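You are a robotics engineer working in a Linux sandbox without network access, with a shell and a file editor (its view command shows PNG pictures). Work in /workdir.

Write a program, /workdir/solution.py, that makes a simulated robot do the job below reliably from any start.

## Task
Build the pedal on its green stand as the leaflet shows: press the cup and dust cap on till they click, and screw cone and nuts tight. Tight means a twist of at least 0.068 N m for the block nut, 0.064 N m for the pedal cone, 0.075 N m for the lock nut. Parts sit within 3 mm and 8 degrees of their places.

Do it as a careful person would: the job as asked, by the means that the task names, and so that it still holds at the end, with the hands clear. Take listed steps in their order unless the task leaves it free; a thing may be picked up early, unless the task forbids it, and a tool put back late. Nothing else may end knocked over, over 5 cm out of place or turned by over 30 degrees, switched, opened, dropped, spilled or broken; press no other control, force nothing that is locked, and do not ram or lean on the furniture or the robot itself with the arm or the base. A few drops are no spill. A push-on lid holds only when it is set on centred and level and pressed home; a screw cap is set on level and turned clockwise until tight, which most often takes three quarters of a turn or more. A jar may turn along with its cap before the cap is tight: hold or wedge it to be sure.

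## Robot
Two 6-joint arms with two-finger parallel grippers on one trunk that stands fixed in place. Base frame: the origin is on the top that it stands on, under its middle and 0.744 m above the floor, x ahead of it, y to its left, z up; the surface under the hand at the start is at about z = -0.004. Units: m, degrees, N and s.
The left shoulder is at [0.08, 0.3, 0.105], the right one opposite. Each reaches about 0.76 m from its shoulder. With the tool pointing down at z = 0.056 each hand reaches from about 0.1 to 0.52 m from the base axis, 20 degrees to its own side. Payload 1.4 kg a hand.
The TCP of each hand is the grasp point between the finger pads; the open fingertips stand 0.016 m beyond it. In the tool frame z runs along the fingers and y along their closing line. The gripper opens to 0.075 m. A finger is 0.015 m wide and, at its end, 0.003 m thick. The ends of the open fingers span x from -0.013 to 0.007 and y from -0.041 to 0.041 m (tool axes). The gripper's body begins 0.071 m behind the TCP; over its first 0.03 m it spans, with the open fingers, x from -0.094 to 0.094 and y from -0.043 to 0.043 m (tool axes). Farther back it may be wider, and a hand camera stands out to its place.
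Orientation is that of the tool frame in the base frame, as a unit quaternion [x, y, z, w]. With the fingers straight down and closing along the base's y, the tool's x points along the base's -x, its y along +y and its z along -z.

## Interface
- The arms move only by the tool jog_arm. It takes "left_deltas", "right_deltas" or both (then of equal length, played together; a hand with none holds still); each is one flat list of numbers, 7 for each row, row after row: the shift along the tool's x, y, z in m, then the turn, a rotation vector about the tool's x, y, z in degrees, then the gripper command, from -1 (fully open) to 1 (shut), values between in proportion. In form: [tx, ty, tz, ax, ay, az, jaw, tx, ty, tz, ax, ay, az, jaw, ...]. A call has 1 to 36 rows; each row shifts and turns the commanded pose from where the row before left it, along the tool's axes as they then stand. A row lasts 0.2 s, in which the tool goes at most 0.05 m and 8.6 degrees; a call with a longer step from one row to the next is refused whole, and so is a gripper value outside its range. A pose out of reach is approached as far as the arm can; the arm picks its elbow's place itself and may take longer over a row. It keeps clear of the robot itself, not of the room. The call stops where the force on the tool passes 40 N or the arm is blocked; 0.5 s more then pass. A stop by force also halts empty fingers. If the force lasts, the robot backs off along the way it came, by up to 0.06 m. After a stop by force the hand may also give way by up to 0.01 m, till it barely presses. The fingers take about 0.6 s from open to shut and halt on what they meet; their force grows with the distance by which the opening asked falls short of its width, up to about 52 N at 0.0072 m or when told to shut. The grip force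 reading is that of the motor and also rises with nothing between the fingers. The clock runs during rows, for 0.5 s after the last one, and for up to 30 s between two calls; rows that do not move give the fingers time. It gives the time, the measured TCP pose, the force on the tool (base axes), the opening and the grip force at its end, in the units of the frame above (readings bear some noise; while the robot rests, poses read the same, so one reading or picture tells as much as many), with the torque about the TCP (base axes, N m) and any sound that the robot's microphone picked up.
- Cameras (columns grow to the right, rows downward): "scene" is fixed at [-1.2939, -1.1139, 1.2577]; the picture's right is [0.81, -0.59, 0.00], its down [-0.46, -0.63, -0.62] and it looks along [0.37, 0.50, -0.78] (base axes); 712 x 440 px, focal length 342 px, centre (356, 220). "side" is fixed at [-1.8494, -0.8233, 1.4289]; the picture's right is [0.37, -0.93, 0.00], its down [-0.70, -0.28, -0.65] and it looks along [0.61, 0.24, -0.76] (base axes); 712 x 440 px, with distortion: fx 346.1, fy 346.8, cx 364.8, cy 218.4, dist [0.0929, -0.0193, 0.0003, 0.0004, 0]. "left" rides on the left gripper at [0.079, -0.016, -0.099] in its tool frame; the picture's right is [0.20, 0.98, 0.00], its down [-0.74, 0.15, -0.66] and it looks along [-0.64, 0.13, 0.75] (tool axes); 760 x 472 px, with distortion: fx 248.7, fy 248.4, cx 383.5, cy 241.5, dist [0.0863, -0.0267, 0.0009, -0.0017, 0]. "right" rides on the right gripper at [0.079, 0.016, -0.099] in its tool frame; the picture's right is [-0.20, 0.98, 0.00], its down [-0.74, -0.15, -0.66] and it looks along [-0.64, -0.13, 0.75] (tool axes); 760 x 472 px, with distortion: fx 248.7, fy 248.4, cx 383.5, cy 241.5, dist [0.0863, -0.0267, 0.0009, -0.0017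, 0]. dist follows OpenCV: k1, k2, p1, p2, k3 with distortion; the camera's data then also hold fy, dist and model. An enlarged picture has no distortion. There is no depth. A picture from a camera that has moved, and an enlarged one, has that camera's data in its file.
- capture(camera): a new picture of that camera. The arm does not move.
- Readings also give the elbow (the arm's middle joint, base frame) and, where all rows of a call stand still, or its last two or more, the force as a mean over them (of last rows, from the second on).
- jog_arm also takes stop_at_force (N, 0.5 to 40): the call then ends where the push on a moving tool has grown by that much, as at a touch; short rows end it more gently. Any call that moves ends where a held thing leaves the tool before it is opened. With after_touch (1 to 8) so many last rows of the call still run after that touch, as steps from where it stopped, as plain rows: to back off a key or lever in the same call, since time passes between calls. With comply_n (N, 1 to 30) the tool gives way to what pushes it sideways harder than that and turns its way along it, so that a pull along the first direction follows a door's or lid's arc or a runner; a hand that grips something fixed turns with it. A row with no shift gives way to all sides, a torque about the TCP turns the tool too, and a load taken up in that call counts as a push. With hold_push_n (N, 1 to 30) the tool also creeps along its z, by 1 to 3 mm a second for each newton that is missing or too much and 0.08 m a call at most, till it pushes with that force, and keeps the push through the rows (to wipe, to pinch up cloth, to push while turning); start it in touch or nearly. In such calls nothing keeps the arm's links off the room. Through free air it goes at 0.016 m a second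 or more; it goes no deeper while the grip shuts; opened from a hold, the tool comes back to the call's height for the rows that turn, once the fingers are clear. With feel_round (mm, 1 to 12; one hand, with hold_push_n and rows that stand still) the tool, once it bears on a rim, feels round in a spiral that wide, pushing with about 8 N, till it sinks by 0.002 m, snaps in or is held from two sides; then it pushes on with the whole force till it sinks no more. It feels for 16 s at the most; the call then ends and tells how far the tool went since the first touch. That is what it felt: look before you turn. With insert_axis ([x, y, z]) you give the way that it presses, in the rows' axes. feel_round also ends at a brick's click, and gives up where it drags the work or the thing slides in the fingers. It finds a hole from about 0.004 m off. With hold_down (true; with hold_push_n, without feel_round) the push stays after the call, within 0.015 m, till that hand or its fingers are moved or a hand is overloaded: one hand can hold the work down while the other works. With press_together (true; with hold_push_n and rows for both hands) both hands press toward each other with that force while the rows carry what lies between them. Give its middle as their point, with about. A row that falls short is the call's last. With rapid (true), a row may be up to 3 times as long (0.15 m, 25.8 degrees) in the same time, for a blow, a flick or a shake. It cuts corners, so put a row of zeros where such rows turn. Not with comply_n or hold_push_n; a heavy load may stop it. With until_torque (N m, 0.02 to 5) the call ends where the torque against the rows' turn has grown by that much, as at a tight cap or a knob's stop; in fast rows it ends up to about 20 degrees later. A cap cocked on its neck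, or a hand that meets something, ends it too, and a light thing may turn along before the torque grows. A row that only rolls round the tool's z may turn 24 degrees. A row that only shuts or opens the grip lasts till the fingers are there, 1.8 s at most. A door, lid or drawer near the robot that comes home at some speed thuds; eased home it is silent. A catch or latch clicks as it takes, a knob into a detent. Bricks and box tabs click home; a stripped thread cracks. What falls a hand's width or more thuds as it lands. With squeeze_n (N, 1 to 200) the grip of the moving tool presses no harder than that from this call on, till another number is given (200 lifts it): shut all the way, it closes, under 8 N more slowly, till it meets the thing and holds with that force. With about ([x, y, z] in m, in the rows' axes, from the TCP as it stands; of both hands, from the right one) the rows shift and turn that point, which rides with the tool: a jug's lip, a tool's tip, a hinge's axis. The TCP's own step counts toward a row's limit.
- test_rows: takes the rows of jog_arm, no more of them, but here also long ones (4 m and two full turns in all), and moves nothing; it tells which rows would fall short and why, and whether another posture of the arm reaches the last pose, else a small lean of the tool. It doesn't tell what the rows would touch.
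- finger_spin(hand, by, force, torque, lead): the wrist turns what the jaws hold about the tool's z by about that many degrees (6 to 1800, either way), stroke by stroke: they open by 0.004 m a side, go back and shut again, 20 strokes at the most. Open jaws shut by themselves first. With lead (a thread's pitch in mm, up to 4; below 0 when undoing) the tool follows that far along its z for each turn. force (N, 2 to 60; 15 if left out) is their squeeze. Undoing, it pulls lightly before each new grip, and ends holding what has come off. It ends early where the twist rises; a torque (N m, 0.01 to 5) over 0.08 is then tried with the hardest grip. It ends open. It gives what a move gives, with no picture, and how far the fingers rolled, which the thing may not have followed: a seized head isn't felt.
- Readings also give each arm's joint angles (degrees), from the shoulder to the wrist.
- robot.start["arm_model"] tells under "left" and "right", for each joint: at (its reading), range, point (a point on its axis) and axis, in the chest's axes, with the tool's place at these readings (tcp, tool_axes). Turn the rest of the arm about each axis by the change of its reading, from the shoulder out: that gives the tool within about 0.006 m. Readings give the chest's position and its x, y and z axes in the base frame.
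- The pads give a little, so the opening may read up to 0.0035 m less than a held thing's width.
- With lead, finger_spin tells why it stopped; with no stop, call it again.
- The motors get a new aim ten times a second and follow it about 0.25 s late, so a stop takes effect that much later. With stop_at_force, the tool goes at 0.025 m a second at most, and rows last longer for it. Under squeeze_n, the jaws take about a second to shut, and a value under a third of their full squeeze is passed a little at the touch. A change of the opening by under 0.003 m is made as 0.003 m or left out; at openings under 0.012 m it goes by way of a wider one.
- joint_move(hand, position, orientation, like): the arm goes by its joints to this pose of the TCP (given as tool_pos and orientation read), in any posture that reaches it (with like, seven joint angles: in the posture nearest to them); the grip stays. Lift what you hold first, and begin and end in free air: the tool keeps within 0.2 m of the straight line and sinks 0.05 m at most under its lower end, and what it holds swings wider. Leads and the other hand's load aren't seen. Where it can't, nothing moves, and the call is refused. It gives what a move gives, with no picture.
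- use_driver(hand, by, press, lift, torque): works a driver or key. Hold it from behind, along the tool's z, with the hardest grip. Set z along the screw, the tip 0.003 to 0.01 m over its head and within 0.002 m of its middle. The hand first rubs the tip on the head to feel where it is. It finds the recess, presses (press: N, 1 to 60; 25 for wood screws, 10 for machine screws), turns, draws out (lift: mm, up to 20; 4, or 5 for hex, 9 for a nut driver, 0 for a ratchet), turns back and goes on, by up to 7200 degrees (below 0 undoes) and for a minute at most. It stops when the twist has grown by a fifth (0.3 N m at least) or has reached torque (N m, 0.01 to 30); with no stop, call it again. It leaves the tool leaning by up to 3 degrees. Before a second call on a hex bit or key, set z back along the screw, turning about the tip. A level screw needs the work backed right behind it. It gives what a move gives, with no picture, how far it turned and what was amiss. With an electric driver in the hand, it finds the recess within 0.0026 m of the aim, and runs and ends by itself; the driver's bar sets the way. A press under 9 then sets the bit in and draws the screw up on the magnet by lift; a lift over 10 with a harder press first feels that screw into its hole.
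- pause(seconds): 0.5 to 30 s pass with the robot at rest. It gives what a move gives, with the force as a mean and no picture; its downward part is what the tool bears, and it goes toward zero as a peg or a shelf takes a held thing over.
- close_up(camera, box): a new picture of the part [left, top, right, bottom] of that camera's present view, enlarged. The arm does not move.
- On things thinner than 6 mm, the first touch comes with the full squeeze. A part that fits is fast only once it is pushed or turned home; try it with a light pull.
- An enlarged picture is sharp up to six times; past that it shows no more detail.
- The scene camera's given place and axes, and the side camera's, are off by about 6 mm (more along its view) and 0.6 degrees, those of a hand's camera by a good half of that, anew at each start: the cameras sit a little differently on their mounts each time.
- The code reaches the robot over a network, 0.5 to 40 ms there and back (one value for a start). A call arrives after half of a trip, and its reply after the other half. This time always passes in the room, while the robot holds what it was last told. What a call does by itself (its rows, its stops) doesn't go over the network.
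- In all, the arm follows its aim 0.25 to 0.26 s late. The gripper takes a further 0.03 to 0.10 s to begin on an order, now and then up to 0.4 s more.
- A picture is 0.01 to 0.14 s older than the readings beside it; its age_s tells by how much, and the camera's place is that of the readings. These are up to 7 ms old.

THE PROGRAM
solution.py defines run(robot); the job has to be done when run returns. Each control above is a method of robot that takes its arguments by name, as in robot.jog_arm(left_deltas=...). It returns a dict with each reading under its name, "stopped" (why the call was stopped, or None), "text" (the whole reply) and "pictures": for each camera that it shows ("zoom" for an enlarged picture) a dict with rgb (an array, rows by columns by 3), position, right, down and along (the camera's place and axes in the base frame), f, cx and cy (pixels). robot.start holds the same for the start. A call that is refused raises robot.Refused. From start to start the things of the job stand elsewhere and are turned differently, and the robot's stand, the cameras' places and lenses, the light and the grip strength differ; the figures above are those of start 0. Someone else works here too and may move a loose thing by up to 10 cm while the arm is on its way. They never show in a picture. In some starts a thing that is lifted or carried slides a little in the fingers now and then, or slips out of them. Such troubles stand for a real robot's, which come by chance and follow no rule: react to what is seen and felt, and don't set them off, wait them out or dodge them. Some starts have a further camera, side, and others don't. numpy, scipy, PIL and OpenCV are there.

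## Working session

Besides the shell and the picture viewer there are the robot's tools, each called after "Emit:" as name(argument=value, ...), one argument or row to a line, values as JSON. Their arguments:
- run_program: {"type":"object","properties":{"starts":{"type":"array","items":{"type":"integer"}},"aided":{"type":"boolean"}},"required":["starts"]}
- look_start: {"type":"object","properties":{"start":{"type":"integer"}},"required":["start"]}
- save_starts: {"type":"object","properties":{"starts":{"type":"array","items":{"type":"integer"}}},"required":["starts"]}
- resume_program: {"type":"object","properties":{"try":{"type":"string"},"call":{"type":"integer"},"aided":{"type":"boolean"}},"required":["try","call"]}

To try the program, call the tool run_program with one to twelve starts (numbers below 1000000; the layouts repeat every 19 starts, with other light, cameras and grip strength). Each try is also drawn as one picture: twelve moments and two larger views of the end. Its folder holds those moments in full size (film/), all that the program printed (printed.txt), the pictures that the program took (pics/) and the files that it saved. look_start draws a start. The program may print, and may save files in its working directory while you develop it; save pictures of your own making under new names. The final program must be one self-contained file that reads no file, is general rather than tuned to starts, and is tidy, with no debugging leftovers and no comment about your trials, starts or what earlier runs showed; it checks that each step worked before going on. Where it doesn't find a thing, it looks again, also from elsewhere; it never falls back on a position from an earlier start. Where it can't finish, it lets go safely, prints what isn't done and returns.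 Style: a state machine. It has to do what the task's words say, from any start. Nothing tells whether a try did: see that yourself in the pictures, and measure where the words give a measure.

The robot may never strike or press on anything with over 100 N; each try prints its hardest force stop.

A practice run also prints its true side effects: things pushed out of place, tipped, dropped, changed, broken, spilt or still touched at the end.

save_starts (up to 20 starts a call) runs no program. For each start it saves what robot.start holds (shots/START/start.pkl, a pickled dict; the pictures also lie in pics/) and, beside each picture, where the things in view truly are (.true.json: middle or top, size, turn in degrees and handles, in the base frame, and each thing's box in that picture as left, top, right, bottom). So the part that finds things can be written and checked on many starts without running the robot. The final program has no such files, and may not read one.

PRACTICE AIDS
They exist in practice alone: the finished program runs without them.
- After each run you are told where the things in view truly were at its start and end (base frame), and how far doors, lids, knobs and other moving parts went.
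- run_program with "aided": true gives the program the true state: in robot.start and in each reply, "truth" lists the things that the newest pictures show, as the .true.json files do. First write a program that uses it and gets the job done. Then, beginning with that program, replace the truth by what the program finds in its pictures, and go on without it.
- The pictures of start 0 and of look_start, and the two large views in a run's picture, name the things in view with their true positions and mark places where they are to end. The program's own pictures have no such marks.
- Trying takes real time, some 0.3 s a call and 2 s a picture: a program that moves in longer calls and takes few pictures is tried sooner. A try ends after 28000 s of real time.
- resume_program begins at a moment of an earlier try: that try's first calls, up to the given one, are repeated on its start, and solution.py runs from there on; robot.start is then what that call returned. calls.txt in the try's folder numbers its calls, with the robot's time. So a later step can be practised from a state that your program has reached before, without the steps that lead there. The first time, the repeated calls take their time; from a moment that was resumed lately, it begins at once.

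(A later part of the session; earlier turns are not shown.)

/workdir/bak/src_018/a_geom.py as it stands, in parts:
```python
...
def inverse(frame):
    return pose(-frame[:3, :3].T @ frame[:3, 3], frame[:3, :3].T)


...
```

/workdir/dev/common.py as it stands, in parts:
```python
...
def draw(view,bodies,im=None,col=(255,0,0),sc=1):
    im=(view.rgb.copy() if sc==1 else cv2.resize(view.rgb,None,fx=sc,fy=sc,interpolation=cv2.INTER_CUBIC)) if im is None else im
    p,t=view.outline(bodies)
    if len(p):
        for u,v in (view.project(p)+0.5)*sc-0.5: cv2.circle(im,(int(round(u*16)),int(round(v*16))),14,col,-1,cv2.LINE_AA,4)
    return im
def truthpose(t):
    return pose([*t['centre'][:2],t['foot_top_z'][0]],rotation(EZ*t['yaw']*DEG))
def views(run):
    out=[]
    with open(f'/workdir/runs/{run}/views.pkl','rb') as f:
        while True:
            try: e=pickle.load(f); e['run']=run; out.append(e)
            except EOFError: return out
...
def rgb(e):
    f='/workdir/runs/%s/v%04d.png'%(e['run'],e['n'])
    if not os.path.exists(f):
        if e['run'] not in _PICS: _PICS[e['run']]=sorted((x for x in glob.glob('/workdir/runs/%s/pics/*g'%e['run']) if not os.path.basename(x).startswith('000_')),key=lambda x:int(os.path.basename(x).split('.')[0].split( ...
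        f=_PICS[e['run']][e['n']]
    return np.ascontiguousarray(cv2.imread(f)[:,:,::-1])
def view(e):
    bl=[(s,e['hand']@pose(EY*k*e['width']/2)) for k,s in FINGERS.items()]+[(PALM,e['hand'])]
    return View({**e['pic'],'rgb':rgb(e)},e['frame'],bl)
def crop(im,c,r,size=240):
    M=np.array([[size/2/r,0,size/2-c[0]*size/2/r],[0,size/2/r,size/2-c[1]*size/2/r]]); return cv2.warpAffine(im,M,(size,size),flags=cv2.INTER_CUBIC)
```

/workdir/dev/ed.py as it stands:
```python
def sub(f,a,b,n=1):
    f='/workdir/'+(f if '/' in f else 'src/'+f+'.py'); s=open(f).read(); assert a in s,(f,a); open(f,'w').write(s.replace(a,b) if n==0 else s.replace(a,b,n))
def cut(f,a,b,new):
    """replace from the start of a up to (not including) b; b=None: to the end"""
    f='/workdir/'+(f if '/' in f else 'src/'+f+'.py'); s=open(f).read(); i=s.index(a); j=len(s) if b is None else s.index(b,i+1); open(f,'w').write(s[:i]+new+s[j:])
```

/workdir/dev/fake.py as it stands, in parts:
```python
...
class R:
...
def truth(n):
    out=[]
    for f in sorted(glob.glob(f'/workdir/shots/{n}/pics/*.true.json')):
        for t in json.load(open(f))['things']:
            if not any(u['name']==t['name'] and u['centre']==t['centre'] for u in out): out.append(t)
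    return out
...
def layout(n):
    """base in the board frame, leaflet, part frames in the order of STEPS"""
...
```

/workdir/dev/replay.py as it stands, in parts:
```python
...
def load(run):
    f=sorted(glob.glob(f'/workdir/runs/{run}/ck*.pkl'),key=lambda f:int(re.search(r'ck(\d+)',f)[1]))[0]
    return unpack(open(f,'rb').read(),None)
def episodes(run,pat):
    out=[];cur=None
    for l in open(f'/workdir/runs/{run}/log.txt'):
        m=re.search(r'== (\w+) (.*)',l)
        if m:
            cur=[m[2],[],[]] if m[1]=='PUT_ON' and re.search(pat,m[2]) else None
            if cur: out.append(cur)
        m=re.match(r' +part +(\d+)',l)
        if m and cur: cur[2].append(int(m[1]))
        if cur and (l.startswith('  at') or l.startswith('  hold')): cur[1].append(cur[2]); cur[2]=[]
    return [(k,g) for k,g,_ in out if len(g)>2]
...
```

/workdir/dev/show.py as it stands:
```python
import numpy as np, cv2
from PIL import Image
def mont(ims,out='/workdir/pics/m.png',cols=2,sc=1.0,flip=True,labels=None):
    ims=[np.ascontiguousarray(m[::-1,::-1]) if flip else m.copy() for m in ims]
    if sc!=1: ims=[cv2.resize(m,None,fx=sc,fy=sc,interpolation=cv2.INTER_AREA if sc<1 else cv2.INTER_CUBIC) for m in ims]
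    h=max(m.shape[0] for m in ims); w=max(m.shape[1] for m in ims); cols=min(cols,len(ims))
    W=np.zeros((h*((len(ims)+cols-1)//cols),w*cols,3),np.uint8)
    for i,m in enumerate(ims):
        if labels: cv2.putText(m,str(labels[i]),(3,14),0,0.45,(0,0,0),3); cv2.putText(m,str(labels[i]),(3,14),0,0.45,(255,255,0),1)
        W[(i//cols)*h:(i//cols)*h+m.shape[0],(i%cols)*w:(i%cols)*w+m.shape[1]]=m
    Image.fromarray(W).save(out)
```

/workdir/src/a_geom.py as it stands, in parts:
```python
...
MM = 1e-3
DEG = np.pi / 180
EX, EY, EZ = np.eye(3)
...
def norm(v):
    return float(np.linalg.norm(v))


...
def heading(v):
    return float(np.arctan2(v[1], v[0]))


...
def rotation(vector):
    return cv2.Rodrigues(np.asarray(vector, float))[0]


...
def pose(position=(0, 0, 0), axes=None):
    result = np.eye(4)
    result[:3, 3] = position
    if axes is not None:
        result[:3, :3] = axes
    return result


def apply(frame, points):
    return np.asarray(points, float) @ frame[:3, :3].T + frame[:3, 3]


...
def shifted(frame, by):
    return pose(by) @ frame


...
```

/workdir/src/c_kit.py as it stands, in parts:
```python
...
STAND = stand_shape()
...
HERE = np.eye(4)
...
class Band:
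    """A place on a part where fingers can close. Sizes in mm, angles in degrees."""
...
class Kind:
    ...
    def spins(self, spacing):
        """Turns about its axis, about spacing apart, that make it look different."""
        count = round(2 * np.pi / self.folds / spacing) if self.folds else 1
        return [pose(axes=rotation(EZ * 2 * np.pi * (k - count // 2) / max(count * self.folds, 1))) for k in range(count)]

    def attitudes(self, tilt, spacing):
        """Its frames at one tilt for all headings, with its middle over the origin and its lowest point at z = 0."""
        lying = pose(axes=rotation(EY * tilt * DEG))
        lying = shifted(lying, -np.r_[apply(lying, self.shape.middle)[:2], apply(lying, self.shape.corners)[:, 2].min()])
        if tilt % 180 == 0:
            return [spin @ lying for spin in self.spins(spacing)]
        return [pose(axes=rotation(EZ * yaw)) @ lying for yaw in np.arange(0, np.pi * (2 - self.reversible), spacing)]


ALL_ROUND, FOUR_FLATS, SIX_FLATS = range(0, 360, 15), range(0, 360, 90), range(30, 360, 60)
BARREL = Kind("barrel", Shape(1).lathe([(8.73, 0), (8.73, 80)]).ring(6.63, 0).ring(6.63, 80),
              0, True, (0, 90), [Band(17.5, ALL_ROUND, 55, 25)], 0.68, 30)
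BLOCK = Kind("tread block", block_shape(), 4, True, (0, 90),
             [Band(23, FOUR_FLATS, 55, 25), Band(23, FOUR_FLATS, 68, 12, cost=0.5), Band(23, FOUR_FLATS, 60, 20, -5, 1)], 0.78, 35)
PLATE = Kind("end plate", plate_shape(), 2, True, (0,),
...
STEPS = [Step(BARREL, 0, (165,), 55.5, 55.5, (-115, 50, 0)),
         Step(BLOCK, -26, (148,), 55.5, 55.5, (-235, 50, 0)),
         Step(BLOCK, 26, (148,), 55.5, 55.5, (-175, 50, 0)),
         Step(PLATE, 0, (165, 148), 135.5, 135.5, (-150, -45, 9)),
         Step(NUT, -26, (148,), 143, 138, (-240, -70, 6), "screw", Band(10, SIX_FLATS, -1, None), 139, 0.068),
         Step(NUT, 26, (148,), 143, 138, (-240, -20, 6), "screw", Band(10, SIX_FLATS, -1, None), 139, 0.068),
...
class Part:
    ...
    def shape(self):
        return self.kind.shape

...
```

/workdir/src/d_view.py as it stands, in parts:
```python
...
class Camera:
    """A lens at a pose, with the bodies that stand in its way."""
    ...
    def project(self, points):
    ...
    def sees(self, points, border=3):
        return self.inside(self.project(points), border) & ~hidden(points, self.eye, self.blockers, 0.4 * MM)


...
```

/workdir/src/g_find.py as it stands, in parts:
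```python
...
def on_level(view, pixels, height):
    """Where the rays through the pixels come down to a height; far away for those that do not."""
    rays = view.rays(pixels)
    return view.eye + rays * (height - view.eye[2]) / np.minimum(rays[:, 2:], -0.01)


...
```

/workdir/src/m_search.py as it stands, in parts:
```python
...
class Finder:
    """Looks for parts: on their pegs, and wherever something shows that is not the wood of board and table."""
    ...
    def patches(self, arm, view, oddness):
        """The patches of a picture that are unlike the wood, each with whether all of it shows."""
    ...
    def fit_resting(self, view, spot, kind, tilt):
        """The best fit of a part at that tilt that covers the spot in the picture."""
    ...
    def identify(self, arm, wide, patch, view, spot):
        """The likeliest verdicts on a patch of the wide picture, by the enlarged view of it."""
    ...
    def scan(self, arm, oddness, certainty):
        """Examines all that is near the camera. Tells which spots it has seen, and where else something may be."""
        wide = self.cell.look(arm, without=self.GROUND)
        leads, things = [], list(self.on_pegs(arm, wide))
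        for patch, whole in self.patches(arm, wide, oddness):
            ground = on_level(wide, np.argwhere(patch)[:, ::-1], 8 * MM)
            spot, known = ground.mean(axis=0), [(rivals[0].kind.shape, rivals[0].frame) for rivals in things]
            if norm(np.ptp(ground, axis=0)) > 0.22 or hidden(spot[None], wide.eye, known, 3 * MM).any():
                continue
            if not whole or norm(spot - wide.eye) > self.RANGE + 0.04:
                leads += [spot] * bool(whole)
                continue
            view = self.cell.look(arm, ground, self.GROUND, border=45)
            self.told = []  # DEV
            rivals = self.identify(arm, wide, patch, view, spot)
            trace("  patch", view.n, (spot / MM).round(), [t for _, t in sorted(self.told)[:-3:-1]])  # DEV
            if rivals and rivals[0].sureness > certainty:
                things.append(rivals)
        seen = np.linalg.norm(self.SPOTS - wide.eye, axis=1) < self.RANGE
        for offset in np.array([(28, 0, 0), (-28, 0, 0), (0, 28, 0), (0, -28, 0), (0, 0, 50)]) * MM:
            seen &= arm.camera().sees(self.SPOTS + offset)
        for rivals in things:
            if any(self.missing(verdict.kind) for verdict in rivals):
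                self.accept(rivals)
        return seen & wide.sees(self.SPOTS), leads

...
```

```bash
cd /workdir/dev && export OMP_NUM_THREADS=1 OPENBLAS_NUM_THREADS=1; (timeout 550 python3 replay.py 'barrel|plate|nut|cup|cage|washer|cap' 0.012 10 > /tmp/r1.txt 2>&1 &) ; timeout 550 python3 replay.py 'plate|nut|cup|cage|washer|cap' 0.012 0 1 2 4 > /tmp/r2.txt 2>&1; sleep 5; cat /tmp/r1.txt /tmp/r2.txt | cut -c1-200
```

```text
10 59 xy 1.1 0.3 1.2 0.7 0.7 1.2? | z 0.1
10 135 xy 0.8 0.3 0.2 0.8 0.6 0.7 0.6 0.4 0.2 0.9 0.9 0.4 | z -0.2
10 168 xy 1.2 1.3 1.5 1.3 0.8 1.5? 0.6? | z -0.6
10 201 xy 0.1 0.2 0.6 0.6 0.7 0.4 0.4 0.7 0.8 | z -0.7
10 230 xy 0.6 0.5 0.5 0.3 0.3 0.4 0.3 0.2 | z 0.2
10 264 xy 0.8? 1.4 0.7 1.1 1.0 0.7? 0.8 1.1 0.5? 0.7? | z -1.1
10 291 xy 0.5 0.5 1.1? 3.2 2.5? 2.4? 1.9? 2.0? 1.0 1.1 0.9 0.4? 0.8 | z -0.0
10 326 xy 2.6? 1.2 1.1 1.3 0.7 1.0 0.9 0.5 1.0 0.9 | z -0.8
0 170 xy 0.2 0.5 0.5 0.5 0.4 0.1 0.6 0.6 0.5 0.7 0.3 0.7 0.5 | z 0.1
0 206 xy 1.0 0.9 0.7 0.7 0.2 0.4 | z -0.1
0 238 xy 0.8 0.2 0.1 0.6 0.5 0.5 0.4 | z -0.6
0 264 xy 0.5 0.4 0.4 0.8 0.6 0.1 0.4 0.1 0.7 0.3 0.7 0.3 0.7 0.7 0.8 | z 0.1
0 314 xy 0.4 0.7 0.5 0.6 0.5 0.4 0.6 | z -0.8
0 338 xy 1.9 0.9 1.0 1.0 1.0 1.2 0.6 1.2 1.2 | z 0.6
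4 439 xy 0.5 0.8 0.6 0.3 0.7 0.5 0.9 0.5 0.7 0.4 0.8 0.8 0.7 | z -0.1
4 479 xy 0.6 0.5 0.6 0.6 0.6 0.2 0.6 0.7 | z -1.2
4 514 xy 0.2 0.8 0.3 0.1 0.3 0.3 | z -0.6
4 537 xy 0.2 0.5 0.5 0.4 0.1 0.9 | z -0.6
4 570 xy 1.3 0.1 0.9 0.6 0.5 0.7 0.5 0.2 0.5 0.5 | z -1.5
4 599 xy 0.2 0.6 0.4 0.1 0.6 0.6 0.2 0.6 | z -1.2
4 647 xy 1.6?? 1.4?? 0.7? 1.0?? 0.8? 3.0? 1.5? 1.0? 1.2? 1.1? | z -2.3
```

```bash
cd /workdir/dev && cat common.py | head -60; cat fake.py | head -50; ./st '019_start14' '019_start6' | cut -c1-400
```

```text
import sys,pickle,time; sys.path.insert(0,'/workdir/src')
import glob,os; exec("from %s import *"%os.path.basename(sorted(glob.glob("/workdir/src/[a-z]_*.py"))[-1])[:-3])
from show import mont
np.set_printoptions(precision=2,suppress=True,linewidth=170)
def camframe(p):
    R=Rotation.from_matrix(np.c_[p['right'],p['down'],p['along']]).as_matrix(); return pose(p['position'],R)
def draw(view,bodies,im=None,col=(255,0,0),sc=1):
    im=(view.rgb.copy() if sc==1 else cv2.resize(view.rgb,None,fx=sc,fy=sc,interpolation=cv2.INTER_CUBIC)) if im is None else im
    p,t=view.outline(bodies)
    if len(p):
        for u,v in (view.project(p)+0.5)*sc-0.5: cv2.circle(im,(int(round(u*16)),int(round(v*16))),14,col,-1,cv2.LINE_AA,4)
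    return im
def truthpose(t):
    return pose([*t['centre'][:2],t['foot_top_z'][0]],rotation(EZ*t['yaw']*DEG))
def views(run):
    out=[]
    with open(f'/workdir/runs/{run}/views.pkl','rb') as f:
        while True:
            try: e=pickle.load(f); e['run']=run; out.append(e)
            except EOFError: return out
_PICS={}
def rgb(e):
    f='/workdir/runs/%s/v%04d.png'%(e['run'],e['n'])
    if not os.path.exists(f):
        if e['run'] not in _PICS: _PICS[e['run']]=sorted((x for x in glob.glob('/workdir/runs/%s/pics/*g'%e['run']) if not os.path.basename(x).startswith('000_')),key=lambda x:int(os.path.basename(x).split('.')[0].split('_')[0]))
        f=_PICS[e['run']][e['n']]
    return np.ascontiguousarray(cv2.imread(f)[:,:,::-1])
def view(e):
    bl=[(s,e['hand']@pose(EY*k*e['width']/2)) for k,s in FINGERS.items()]+[(PALM,e['hand'])]
    return View({**e['pic'],'rgb':rgb(e)},e['frame'],bl)
def crop(im,c,r,size=240):
    M=np.array([[size/2/r,0,size/2-c[0]*size/2/r],[0,size/2/r,size/2-c[1]*size/2/r]]); return cv2.warpAffine(im,M,(size,size),flags=cv2.INTER_CUBIC)
"""truth of saved starts, and a cell without a robot for planner tests"""
from common import *
import json,glob
class R:
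    Refused=ValueError
    def __init__(s,n): s.start=pickle.load(open(f'/workdir/shots/{n}/start.pkl','rb'))
def truth(n):
    out=[]
    for f in sorted(glob.glob(f'/workdir/shots/{n}/pics/*.true.json')):
        for t in json.load(open(f))['things']:
            if not any(u['name']==t['name'] and u['centre']==t['centre'] for u in out): out.append(t)
    return out
NAMES={'barrel':'chrome barrel','cup':'pedal cup','cone':'pedal cone','washer':'copper washer'}
KINDS=list(dict.fromkeys(s.kind for s in STEPS))
def layout(n):
    """base in the board frame, leaflet, part frames in the order of STEPS"""
    th=truth(n); by={t['name']:t for t in th}; base=inverse(truthpose(by['pedal stand'])); F={}
    for k in KINDS:
        T=[t for t in th if t['name']==NAMES.get(k.name,k.name)] if k in(BLOCK,CUP,CAP) else []; st=[s for s in STEPS if s.kind is k]
        for s,t in zip(st,T):
            R=base[:3,:3]@rotation(EZ*t['yaw']*DEG)@rotation(EX*t['tilt']*DEG)
            f=pose(apply(base,t['centre'])-R@k.shape.middle,R); low=apply(f,k.shape.corners)[:,2].min()
            F[s]=shifted(f,EZ*(min((0,-.012,.004),key=lambda z:abs(z-low)+(z>0)*.002)-low))
        for s in st[len(T):]: F[s]=pose(np.array(s.peg)*MM)
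    return base,base@truthpose(by['leaflet']),[F[s] for s in STEPS]
def cell(n):
    c=Cell(R(n)); base,leaflet,F=layout(n); c.furniture=[(LEAFLET,leaflet),(WALL,HERE),(POLE,base)]
    for p,f in zip(c.parts,F): p.frame,p.doubt=f,spread(.002,.01)
    for a in c.arms:
        a.real=a.drawn=a.told.bent(np.zeros((7,6)),base); a.angles=a.PARKED; a.adrift=False
        def drive(path,free=True,a=a): a.angles=path[-1]
        a.drive=drive
    return c
# 019_start14
barrel  set_u158 find1060 pick56 put_o55 check0 [517 1329s 1777w 373c p250]
 pick43 put_o!thud 85 check0 pick21 <the tread block is not where it was p307> recov5 find723 <TIME UP p423> <END p423> [876 2206s 2917w 601c p423]
# 019_start6
barrel  set_u152 find753 pick47 put_o44 check0 [402 996s 1255w 225c p183]
tread block  pick36 put_o0 regri40 put_o159 <the tread block does not go on p269> recov5 put_o53 check0 [692 1289s 1871w 273c p292]
tread block  pick51 put_o214 <the tread block does not go on p378> recov5 put_o77 check0 [1039 1636s 2929w 315c p399]
end plate  pick51 put_o71 check0 [1160 1758s 3167w 328c p438]
block nut  pick58 put_o34 check0 fix87 [1285 1937s 3465w 351c p472]
block nut  pick42 put_o43 check0 fix10 [1367 2032s 3596w 366c p500]
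cup  pick45 put_o64 check0 fix!snap 52 [1505 2193s 3838w 386c p540]
 pick9 <TIME UP p540> <END p540> [1506 2202s 3849w 392c p540]
```

```bash
cd /workdir/dev && cat > t9.py <<'EOF'
"""t9.py RUN..: Finder.identify on the recorded patch close-ups of the first FIND, against the saved layout"""
from common import *
import fake,m_search,re,io
from replay import load
for run in sys.argv[1:]:
    s=int(run.split('start')[1])%19; V={e['n']:e for e in views(run)}; c=load(run).cell
    T=[(st.kind,apply(f,st.kind.shape.middle),f[2,2]) for st,f in zip(STEPS,fake.layout(s)[2])]
    N=[]
    for l in open(f'/workdir/runs/{run}/log.txt'):
        if '== PICK' in l: break
        m=re.match(r'  patch (\d+)',l)
        if m: N.append(int(m[1]))
    F=Finder(c); done=0
    for w_n in sorted({max(k for k in V if k<n and V[k]['pic']['f']<270) for n in N})[:7]:
        e=V[w_n]; arm=c.arms[e['side']=='right']; w=view(e); base=[(STAND,HERE)]+c.furniture
        w.blockers+=base+[(st.kind.shape,f) for st,(nm,f,h) in zip(STEPS,V[min(n for n in N if n>w_n)]['parts']) if f is not None]
        same=[V[n] for n in N if norm(V[n]['frame'][:3,3]-e['frame'][:3,3])<.002]
        for patch,whole in F.patches(arm,w,4.3):
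            g=on_level(w,np.argwhere(patch)[:,::-1],8*MM); spot=g.mean(0)
            if norm(np.ptp(g,axis=0))>.22 or norm(spot-w.eye)>.38: continue
            near=min(T,key=lambda t:norm(w.project(t[1])-w.project(spot))); true=near[0].name[:7]+'%d'%(np.arccos(np.clip(near[2],-1,1))/DEG) if norm(w.project(near[1])-w.project(spot))<(45 if near[0] is BARREL else 25 if near[0] is BLOCK else 16) else '-'
            if not whole:
                if true[0]=='t': print(run,w_n,true,'not whole')
                continue
            Z=[x for x in same if Camera({**x['pic'],'rgb':w.rgb},x['frame']).sees(g,15).all()]
            if not Z: continue
            x=max(Z,key=lambda x:x['pic']['f']); v=view(x); v.blockers+=base; F.told=[]
            r=F.identify(arm,w,patch,v,spot); R=sorted(F.told)[::-1]
            if true!='-' or r and r[0].sureness>1.05: print(s,x['n'],'f%d'%x['pic']['f'],true,'|',R[0][1] if R else '',R[1][1].split('(')[0] if len(R)>1 else '', ((apply(r[0].frame,r[0].kind.shape.middle)-near[1])/MM).round() if r and true!='-' else '',flush=True)
EOF
export OMP_NUM_THREADS=1 OPENBLAS_NUM_THREADS=1; (timeout 560 python3 t9.py 019_start14 019_start5 019_start1 019_start11 > /tmp/r1.txt 2>&1 &) ; timeout 560 python3 t9.py 019_start6 019_start7 019_start15 019_start2 > /tmp/r2.txt 2>&1; sleep 15; cat /tmp/r1.txt /tmp/r2.txt | cut -c1-170
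```

```text
14 41 f1051 - | cup0 1.55 (m0.66 e1.00 f0.97 d0.04) ball cage0 1.32  
14 42 f712 tread b0 | tread block0 1.83 (m0.94 e1.00 f0.98 d-0.79) dust cap90 0.88  [ 1.  1. -2.]
14 51 f1012 - | dust cap90 1.35 (m0.56 e0.99 f0.85 d-0.27) dust cap0 1.16  
14 58 f1132 cup0 | washer0 1.06 (m0.39 e1.00 f0.23 d-0.18) lock nut0 1.05  [-0. -1. -9.]
019_start14 57 tread b90 not whole
14 62 f610 - | barrel90 1.07 (m0.70 e0.43 f0.60 d-0.37)  
14 65 f1216 cup0 | block nut0 1.07 (m0.40 e1.00 f0.26 d-0.19) washer0 1.07  [ 1.  2. -7.]
14 79 f1171 - | cone103 1.24 (m0.62 e1.00 f0.27 d-0.12) lock nut90 0.93  
5 42 f1033 dust ca0 | dust cap0 1.44 (m0.69 e1.00 f0.50 d-0.11) cup0 1.17  [ 4.  1. -1.]
5 43 f1078 cup0 | cup0 1.53 (m0.64 e1.00 f0.97 d-0.16) cup180 1.30  [ -5.   6. -10.]
5 53 f979 tread b0 | tread block0 1.78 (m0.89 e1.00 f0.98 d-0.66) dust cap90 1.03  [-2. -0. -1.]
5 59 f877 tread b0 | tread block0 1.81 (m0.92 e1.00 f0.97 d-0.62) dust cap90 0.93  [-3. -2.  2.]
1 37 f1014 cup0 | cup0 1.55 (m0.65 e1.00 f1.00 d-0.05) cup180 1.35  [-3.  4. -8.]
019_start1 34 tread b0 not whole
1 47 f784 tread b0 | tread block0 1.79 (m0.90 e1.00 f0.95 d-1.01) tread block90 1.12  [-1. -3. -3.]
1 51 f822 - | dust cap0 1.54 (m0.77 e0.98 f0.59 d0.54) cup0 1.19  
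1 54 f810 tread b0 | tread block0 1.82 (m0.93 e1.00 f0.97 d-0.80) dust cap90 0.90  [-1. -1. -2.]
1 54 f810 block n0 | block nut0 1.69 (m0.79 e1.00 f1.00 d-0.42) lock nut0 1.25  [-1.  0. -4.]
11 51 f895 cup0 | cup0 1.55 (m0.66 e1.00 f0.98 d-0.14) cup180 1.34  [ 1.  2. -6.]
11 52 f1187 - | washer0 1.13 (m0.45 e1.00 f0.27 d-0.18) lock nut0 1.07  
11 53 f1214 dust ca180 | dust cap180 1.38 (m0.75 e1.00 f0.12 d-0.32) dust cap0 1.15  [ 5.  1. -3.]
11 58 f720 barrel0 | barrel0 1.35 (m0.57 e1.00 f0.60 d-0.27) dust cap0 1.27  [-2.  0. -1.]
11 58 f720 end pla0 | end plate0 1.63 (m0.75 e0.98 f0.99 d0.48) barrel90 1.00  [-2.  0. -1.]
11 58 f720 barrel0 | barrel0 1.30 (m0.56 e0.93 f0.60 d-0.28)  [-3.  1. -1.]
11 60 f1174 block n0 | block nut0 1.63 (m0.73 e1.00 f1.00 d-0.07) washer0 1.16  [-4. -2. -4.]
11 60 f1174 block n0 | block nut0 1.70 (m0.80 e1.00 f1.00 d-0.21) lock nut0 1.23  [-3. -2. -4.]
11 64 f749 tread b0 | tread block0 1.77 (m0.88 e1.00 f0.97 d-0.54) tread block90 1.21  [-1.  1. -2.]
11 71 f789 tread b0 | tread block0 1.79 (m0.91 e1.00 f0.94 d-0.88) dust cap90 0.88  [-3.  6. -0.]
6 39 f1068 cup0 | cup0 1.44 (m0.56 e1.00 f0.94 d0.09) cup180 1.28  [-1. -1. -5.]
6 40 f1241 dust ca0 | dust cap0 1.55 (m0.80 e1.00 f0.48 d0.03) dust cap180 1.19  [ 0. -2. -4.]
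6 49 f754 block n0 | block nut0 1.62 (m0.73 e1.00 f0.96 d-0.37) block nut90 1.36  [-5. -0. -4.]
6 49 f754 block n0 | block nut0 1.64 (m0.77 e1.00 f0.93 d-0.32) lock nut0 1.30  [-5. -1. -3.]
6 53 f569 tread b90 | tread block90 1.42 (m0.58 e1.00 f0.98 d-0.60) barrel90 1.10  [-3.  0. -2.]
6 63 f823 tread b90 | tread block90 1.18 (m0.35 e1.00 f0.98 d-0.66) dust cap90 0.82  [-2.  3.  6.]
6 68 f1203 - | cone103 1.09 (m0.43 e1.00 f0.38 d-0.92) tread block90 0.95  
6 68 f1203 - | cone103 1.07 (m0.44 e1.00 f0.28 d-0.90) barrel90 0.98  
6 77 f1047 - | cone103 1.22 (m0.66 e1.00 f0.09 d-0.41) barrel90 1.11  
7 39 f946 - | dust cap90 1.47 (m0.73 e1.00 f0.68 d0.17) barrel90 0.61  
7 45 f769 tread b0 | tread block0 1.67 (m0.78 e1.00 f0.98 d-0.98) tread block90 1.36  [-3.  4. -1.]
7 50 f937 cup0 | cup0 1.56 (m0.66 e1.00 f1.00 d-0.25) cup180 1.42  [ 1. -0. -1.]
7 58 f600 tread b0 | tread block0 1.81 (m0.91 e1.00 f0.99 d-0.83) tread block90 1.02  [ 0.  1. -2.]
15 37 f1057 cup180 | cup180 1.57 (m0.67 e1.00 f1.00 d-0.16) cup0 1.29  [ 0.  2. -4.]
019_start15 34 tread b0 not whole
15 42 f811 tread b0 | tread block0 1.77 (m0.87 e1.00 f0.98 d-0.64) dust cap90 0.94  [ 0.  1. -1.]
15 42 f811 barrel0 | barrel0 1.68 (m0.90 e1.00 f0.60 d-0.29) dust cap0 1.43  [ 0.  1. -2.]
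15 43 f730 tread b0 | tread block0 1.72 (m0.83 e1.00 f0.96 d-0.81) tread block90 1.14  [-0. -2. -2.]
15 43 f730 block n0 | block nut0 1.60 (m0.70 e1.00 f1.00 d-0.15) lock nut0 1.24  [-3. -2. -5.]
15 53 f1054 dust ca90 | dust cap90 1.43 (m0.62 e1.00 f0.91 d-0.26)  [ 1.  4. -2.]
2 40 f969 cup0 | cup0 1.54 (m0.65 e1.00 f0.97 d0.05) cup180 1.39  [-1. -0. -4.]
019_start2 37 tread b0 not whole
2 44 f739 tread b0 | tread block0 1.82 (m0.93 e1.00 f0.99 d-0.79) dust cap90 0.88  [-1.  3. -2.]
2 48 f989 tread b0 | tread block0 1.78 (m0.90 e0.99 f0.95 d-0.59) tread block90 1.34  [-1. -2. -2.]
2 57 f925 - | dust cap0 1.55 (m0.81 e1.00 f0.47 d0.33) cup0 1.15  
```

```bash
cd /workdir/dev && cat > t10.py <<'EOF'
from common import *
import fake,re
from replay import load
ims=[]
for run,ns in (('019_start6',(53,63)),('019_start14',(57,))):
    s=int(run.split('start')[1]); V={e['n']:e for e in views(run)}; c=load(run).cell; F=Finder(c)
    T=[f for st,f in zip(STEPS,fake.layout(s)[2]) if st.kind is BLOCK]
    print([(apply(f,BLOCK.shape.middle)/MM,f[:3,2]) for f in T])
    for n in ns:
        v=view(V[n]); f=min(T,key=lambda f:norm(v.project(apply(f,BLOCK.shape.middle))[0]-v.size/2))
        fit=F.fit_resting(v,apply(f,BLOCK.shape.middle),BLOCK,90); print(n,fit.score,fit.merit,fit.count)
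        ims+= [v.rgb.copy(),draw(v,[(BLOCK.shape,fit.frame)])]
cv2.imwrite('/workdir/pics/m.png',np.vstack([np.hstack(ims[i:i+2]) for i in (0,2,4)])[:,:,::-1])
EOF
python3 t10.py
```

```text
[(array([-82.81, -17.28,  40.  ]), array([0., 0., 1.])), (array([-237.06, -170.31,   -0.1 ]), array([ 0.02, -1.  ,  0.  ]))]
53 0.6077783290615487 0.586993932255927 224
63 0.49780825045673227 0.3344704371995618 224
[(array([ 48.61, -81.71,  40.  ]), array([0., 0., 1.])), (array([-222.83,  162.91,   -0.1 ]), array([0.12, 0.99, 0.  ]))]
57 0.5660362826468933 0.5503819429012083 166
```

View /workdir/pics/m.png

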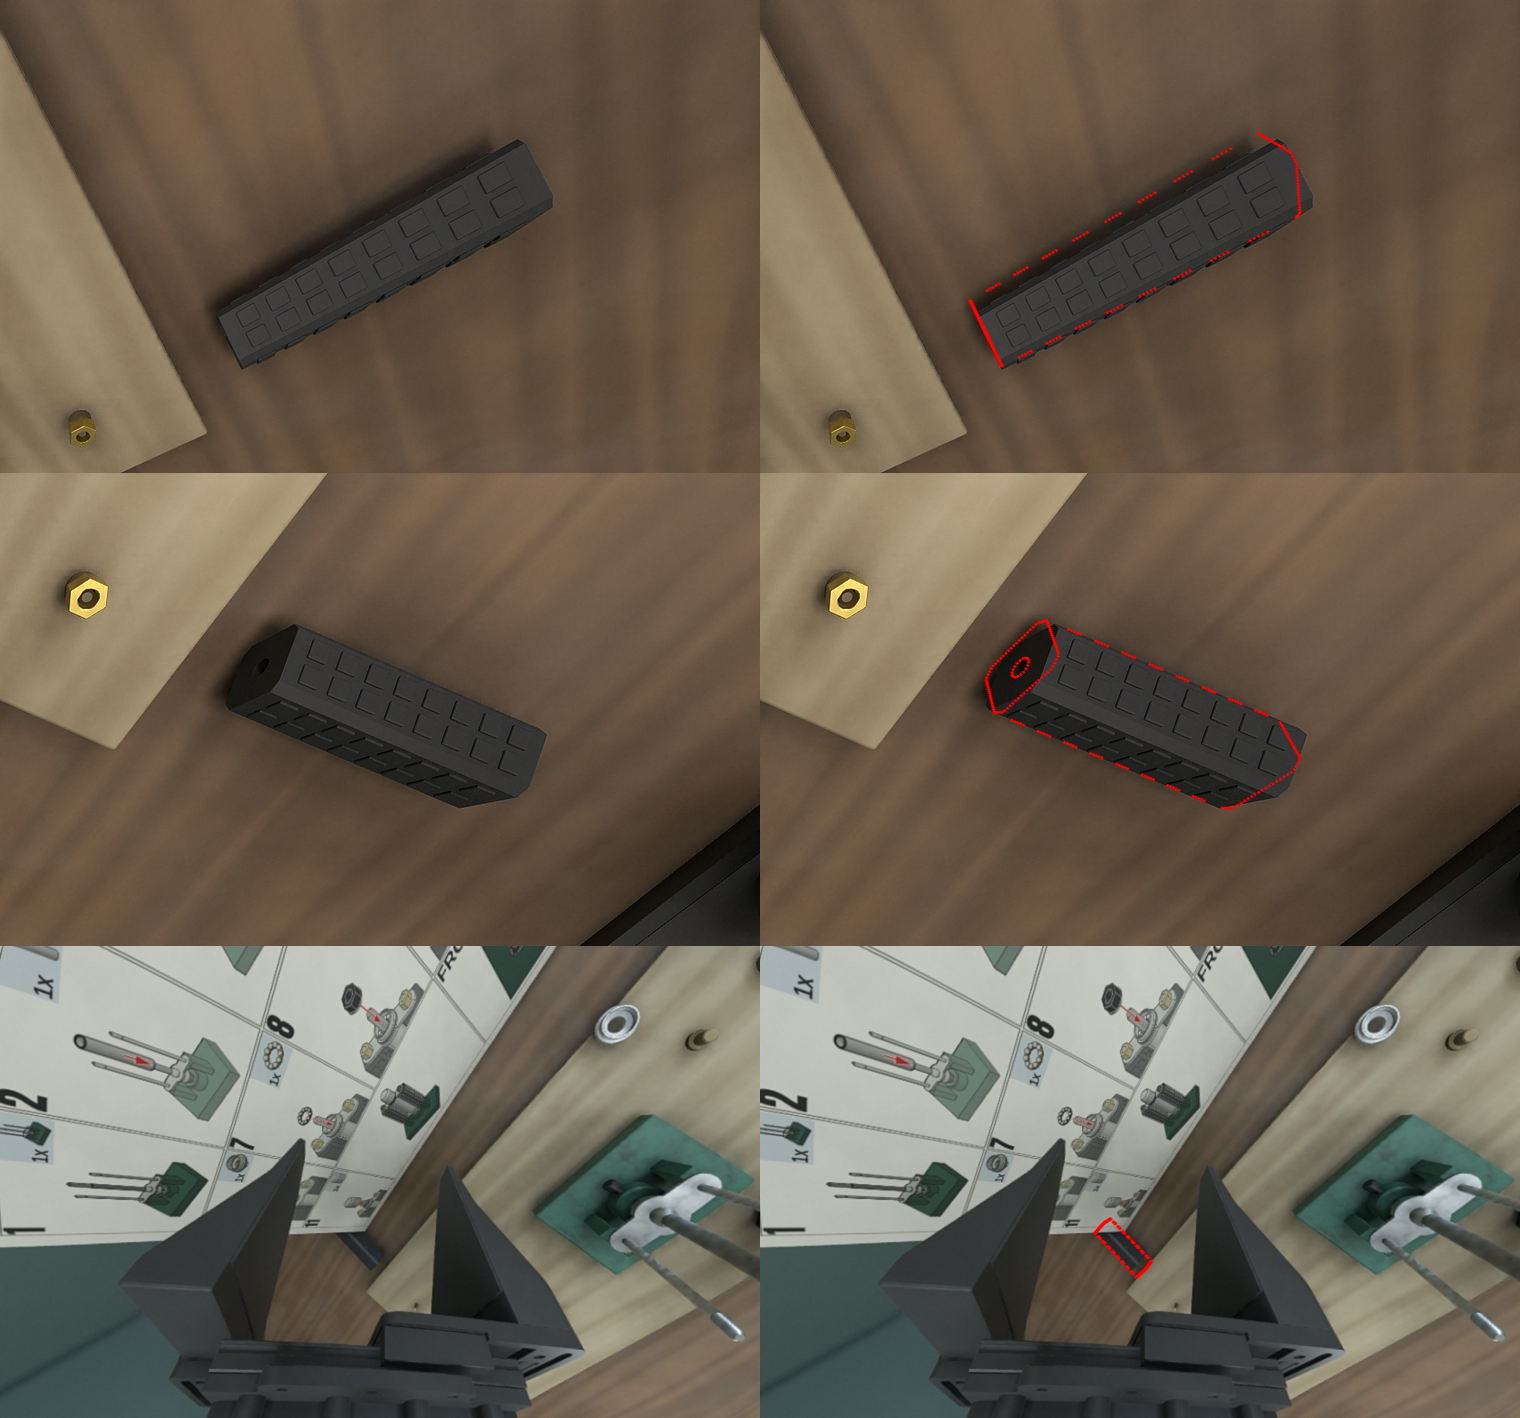

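```bash
cd /workdir/dev && sed -i 's/print(n,fit.score,fit.merit,fit.count)/print(n,fit.score,fit.merit,fit.count,v.eye\/MM); print(fit.frame[:3]*[1,1,1,1000]); print(fit.expected[:3]*[1,1,1,1000])/' t10.py && python3 t10.py; python3 - <<'EOF'
import json,glob
for f in sorted(glob.glob('/workdir/shots/6/pics/*.true.json'))[:3]:
    for t in json.load(open(f))['things']:
        if 'block' in t['name'] and 'nut' not in t['name']: print(t)
EOF
```

```text
[(array([-82.81, -17.28,  40.  ]), array([0., 0., 1.])), (array([-237.06, -170.31,   -0.1 ]), array([ 0.02, -1.  ,  0.  ]))]
53 0.6077783290615487 0.586993932255927 224 [ -81.56 -119.1   218.52]
[[   0.01   -1.     -0.02 -239.48]
 [  -0.03   -0.02    1.   -209.83]
 [  -1.     -0.01   -0.03   -0.89]]
[[   0.     -0.99    0.1  -241.24]
 [   0.      0.1     0.99 -210.09]
 [  -1.      0.      0.     -0.1 ]]
63 0.49780825045673227 0.3344704371995618 224 [-195.44    8.59  278.71]
[[   0.26   -0.97   -0.   -239.43]
 [   0.07    0.02    1.   -207.48]
 [  -0.96   -0.26    0.07    2.08]]
[[  -0.     -0.99   -0.1  -232.88]
 [   0.     -0.1     0.99 -210.09]
 [  -1.      0.      0.     -0.1 ]]
[(array([ 48.61, -81.71,  40.  ]), array([0., 0., 1.])), (array([-222.83,  162.91,   -0.1 ]), array([0.12, 0.99, 0.  ]))]
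57 0.5660362826468933 0.5503819429012083 166 [-16.08 131.62 279.38]
[[  -0.     -1.      0.09 -229.58]
 [  -0.03    0.09    1.    110.74]
 [  -1.      0.     -0.03    1.18]]
[[   0.     -0.99    0.1  -227.01]
 [   0.      0.1     0.99  123.13]
 [  -1.      0.      0.     -0.1 ]]
{'name': 'tread block', 'centre': [0.362, 0.144, 0.046], 'size': [0.024, 0.024, 0.08], 'yaw': -4.0, 'tilt': 0, 'foot_top_z': [0.006, 0.086], 'box': [-4, -14, 186, 85]}
{'name': 'tread block', 'centre': [0.223, 0.311, 0.008], 'size': [0.024, 0.024, 0.08], 'yaw': -94.0, 'tilt': 90, 'foot_top_z': [-0.009, 0.025]}
{'name': 'rubber-block footpedal board', 'centre': [0.372, 0.06, 0.007], 'size': [0.56, 0.22, 0.026], 'yaw': -95.0, 'tilt': 0, 'foot_top_z': [-0.006, 0.019], 'box': [-52, -36, 523, 228]}
{'name': 'tread block', 'centre': [0.362, 0.144, 0.046], 'size': [0.024, 0.024, 0.08], 'yaw': -4.0, 'tilt': 0, 'foot_top_z': [0.006, 0.086]}
{'name': 'tread block', 'centre': [0.223, 0.311, 0.008], 'size': [0.024, 0.024, 0.08], 'yaw': -94.0, 'tilt': 90, 'foot_top_z': [-0.009, 0.025]}
{'name': 'rubber-block footpedal board', 'centre': [0.372, 0.06, 0.007], 'size': [0.56, 0.22, 0.026], 'yaw': -95.0, 'tilt': 0, 'foot_top_z': [-0.006, 0.019], 'box': [461, -36, 811, 194]}
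{'name': 'tread block', 'centre': [0.362, 0.144, 0.046], 'size': [0.024, 0.024, 0.08], 'yaw': -4.0, 'tilt': 0, 'foot_top_z': [0.006, 0.086], 'box': [134, 233, 150, 248]}
{'name': 'tread block', 'centre': [0.223, 0.311, 0.008], 'size': [0.024, 0.024, 0.08], 'yaw': -94.0, 'tilt': 90, 'foot_top_z': [-0.009, 0.025], 'box': [117, 287, 130, 298]}
{'name': 'rubber-block footpedal board', 'centre': [0.372, 0.06, 0.007], 'size': [0.56, 0.22, 0.026], 'yaw': -95.0, 'tilt': 0, 'foot_top_z': [-0.006, 0.019], 'box': [89, 178, 239, 289]}
```

```bash
cd /workdir/dev && python3 - <<'EOF'
from fake import *
for n in (0,1,2,4,5,6,7,8,10,11,14,15,16,18,19):
    th=truth(n); S=next(t for t in th if t['name']=='pedal stand'); B=inverse(truthpose(S))
    print(n,'base',(B[:2,3]/MM).round(),round(heading(B[:3,0])/DEG),[(t['name'][-5:],(apply(B,t['centre'])/MM).round().astype(int).tolist(),t['tilt'],round(1000*(t['foot_top_z'][1]-t['foot_top_z'][0]))) for t in th if t['name'] in('tread block','pedal cup','dust cap','chrome barrel') and (t['tilt']>3)])
EOF
```

```text
0 base [ 319. -205.] 131 [('t cap', [319, 76, 1], 90, 30)]
1 base [ 325. -189.] 132 []
2 base [ 303. -183.] 129 []
4 base [ 106. -275.] 98 []
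5 base [ 282. -244.] 125 []
6 base [  92. -365.] 95 [('block', [-237, -170, 2], 90, 34)]
7 base [ 256. -221.] 122 []
8 base [473. -30.] 168 [('block', [-326, -48, 0], 90, 24)]
10 base [ 267. -239.] 123 []
11 base [  62. -333.] 95 [('t cap', [318, 122, 1], 180, 26)]
14 base [ 356. -121.] 143 [('block', [-223, 163, 2], 90, 28)]
15 base [ 271. -186.] 125 [('l cup', [-8, 139, -6], 180, 13), ('t cap', [289, 146, 0], 90, 33)]
16 base [  87. -358.] 101 []
18 base [  50. -356.] 98 []
19 base [ 319. -205.] 131 [('t cap', [319, 76, 1], 90, 29)]
```

```bash
cd /workdir/dev && cat > /tmp/e.py <<'EOF'
from ed import *
cut('c_kit','    def attitudes(self','ALL_ROUND, FOUR','''    def attitudes(self, tilt, spacing):
        """Its frames at one tilt for all headings, with its middle over the origin and its lowest point at z = 0."""
        tilted = pose(axes=rotation(EY * tilt * DEG))
        if tilt % 180 == 0:
            frames = [spin @ tilted for spin in self.spins(spacing)]
        else:
            frames = [pose(axes=rotation(EZ * yaw)) @ tilted @ roll for roll in self.spins(45 * DEG)[::-1]
                      for yaw in np.arange(0, np.pi * (2 - self.reversible), spacing)]
        return [shifted(frame, -np.r_[apply(frame, self.shape.middle)[:2], apply(frame, self.shape.corners)[:, 2].min()])
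                for frame in frames]


''')
sub('c_kit','''Band(23, FOUR_FLATS, 60, 20, -5, 1)], 0.78, 35)''','''Band(23, FOUR_FLATS, 60, 20, -5, 1),
              Band(27.6, range(45, 360, 90), 55, 25, cost=2)], 0.78, 35)''')
EOF
PYTHONPATH=. python3 /tmp/e.py; python3 t10.py | grep -v '^ \|^\[\[' ; cat > t11.py <<'EOF'
from common import *
import fake,re
from replay import load
run='019_start14'; c=load(run).cell; F=Finder(c); m=np.array([-223,163,0])*MM; ims=[]
print(c.furniture[0][1][:3]*[1,1,1,1000])
for e in views(run):
    if e['pic']['f']>270 or e['n']>225: continue
    w=view(e); w.blockers+=[(STAND,HERE)]+c.furniture; d=norm(w.eye-m)
    if d>.45 or not w.sees(m[None]+.013*EZ).all(): continue
    arm=c.arms[e['side']=='right']; u,v=w.project(m)[0].astype(int)
    P=[(p.sum(),wh) for p,wh in F.patches(arm,w,4.3) if p[v,u]]; P2=[(p.sum(),wh) for p,wh in F.patches(arm,w,3) if p[v,u]]
    print(e['n'],e['side'],round(d,3),P,P2)
    if d<.39: ims.append(crop(w.rgb,(u,v),70))
print(len(ims)); cv2.imwrite('/workdir/pics/m.png',np.hstack(ims[:6])[:,:,::-1])
EOF
python3 t11.py
```

```text
[(array([-82.81, -17.28,  40.  ]), array([0., 0., 1.])), (array([-237.06, -170.31,   -0.1 ]), array([ 0.02, -1.  ,  0.  ]))]
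53 0.8113947408381674 0.7917727395147535 225 [ -81.56 -119.1   218.52]
63 0.898448449781548 0.888263818379424 224 [-195.44    8.59  278.71]
[(array([ 48.61, -81.71,  40.  ]), array([0., 0., 1.])), (array([-222.83,  162.91,   -0.1 ]), array([0.12, 0.99, 0.  ]))]
57 0.5517829087931732 0.5117003349348701 166 [-16.08 131.62 279.38]
[[  1.    -0.04  -0.    -2.45]
 [  0.04   1.     0.   261.8 ]
 [  0.    -0.     1.    -9.14]]
43 left 0.295 [(np.int64(2712), np.False_)] [(np.int64(2904), np.False_)]
55 left 0.381 [(np.int64(1714), np.False_)] [(np.int64(2004), np.False_)]
56 left 0.335 [(np.int64(3171), np.False_)] [(np.int64(4460), np.False_)]
57 left 0.349 [(np.int64(886), np.False_)] [(np.int64(1180), np.False_)]
71 left 0.31 [(np.int64(4410), np.False_)] [(np.int64(7075), np.False_)]
80 left 0.333 [(np.int64(3417), np.False_)] [(np.int64(5412), np.False_)]
94 left 0.338 [(np.int64(1212), np.False_)] [(np.int64(1536), np.False_)]
100 left 0.359 [(np.int64(1389), np.False_)] [(np.int64(1670), np.False_)]
103 left 0.362 [(np.int64(1321), np.False_)] [(np.int64(1594), np.False_)]
106 left 0.311 [(np.int64(1621), np.False_)] [(np.int64(2198), np.False_)]
118 left 0.312 [(np.int64(4004), np.False_)] [(np.int64(7066), np.False_)]
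132 right 0.226 [] []
140 left 0.361 [(np.int64(1121), np.False_)] [(np.int64(1412), np.False_)]
141 left 0.408 [(np.int64(785), np.False_)] [(np.int64(903), np.False_)]
151 left 0.361 [(np.int64(1411), np.False_)] [(np.int64(1693), np.False_)]
152 left 0.379 [(np.int64(1765), np.False_)] [(np.int64(2019), np.False_)]
153 left 0.402 [(np.int64(610), np.False_)] [(np.int64(702), np.False_)]
162 left 0.443 [] []
166 left 0.321 [(np.int64(3944), np.False_)] [(np.int64(4614), np.False_)]
179 left 0.297 [(np.int64(756), np.False_)] [(np.int64(845), np.False_)]
205 left 0.288 [(np.int64(6293), np.False_)] [(np.int64(8315), np.False_)]
18
```

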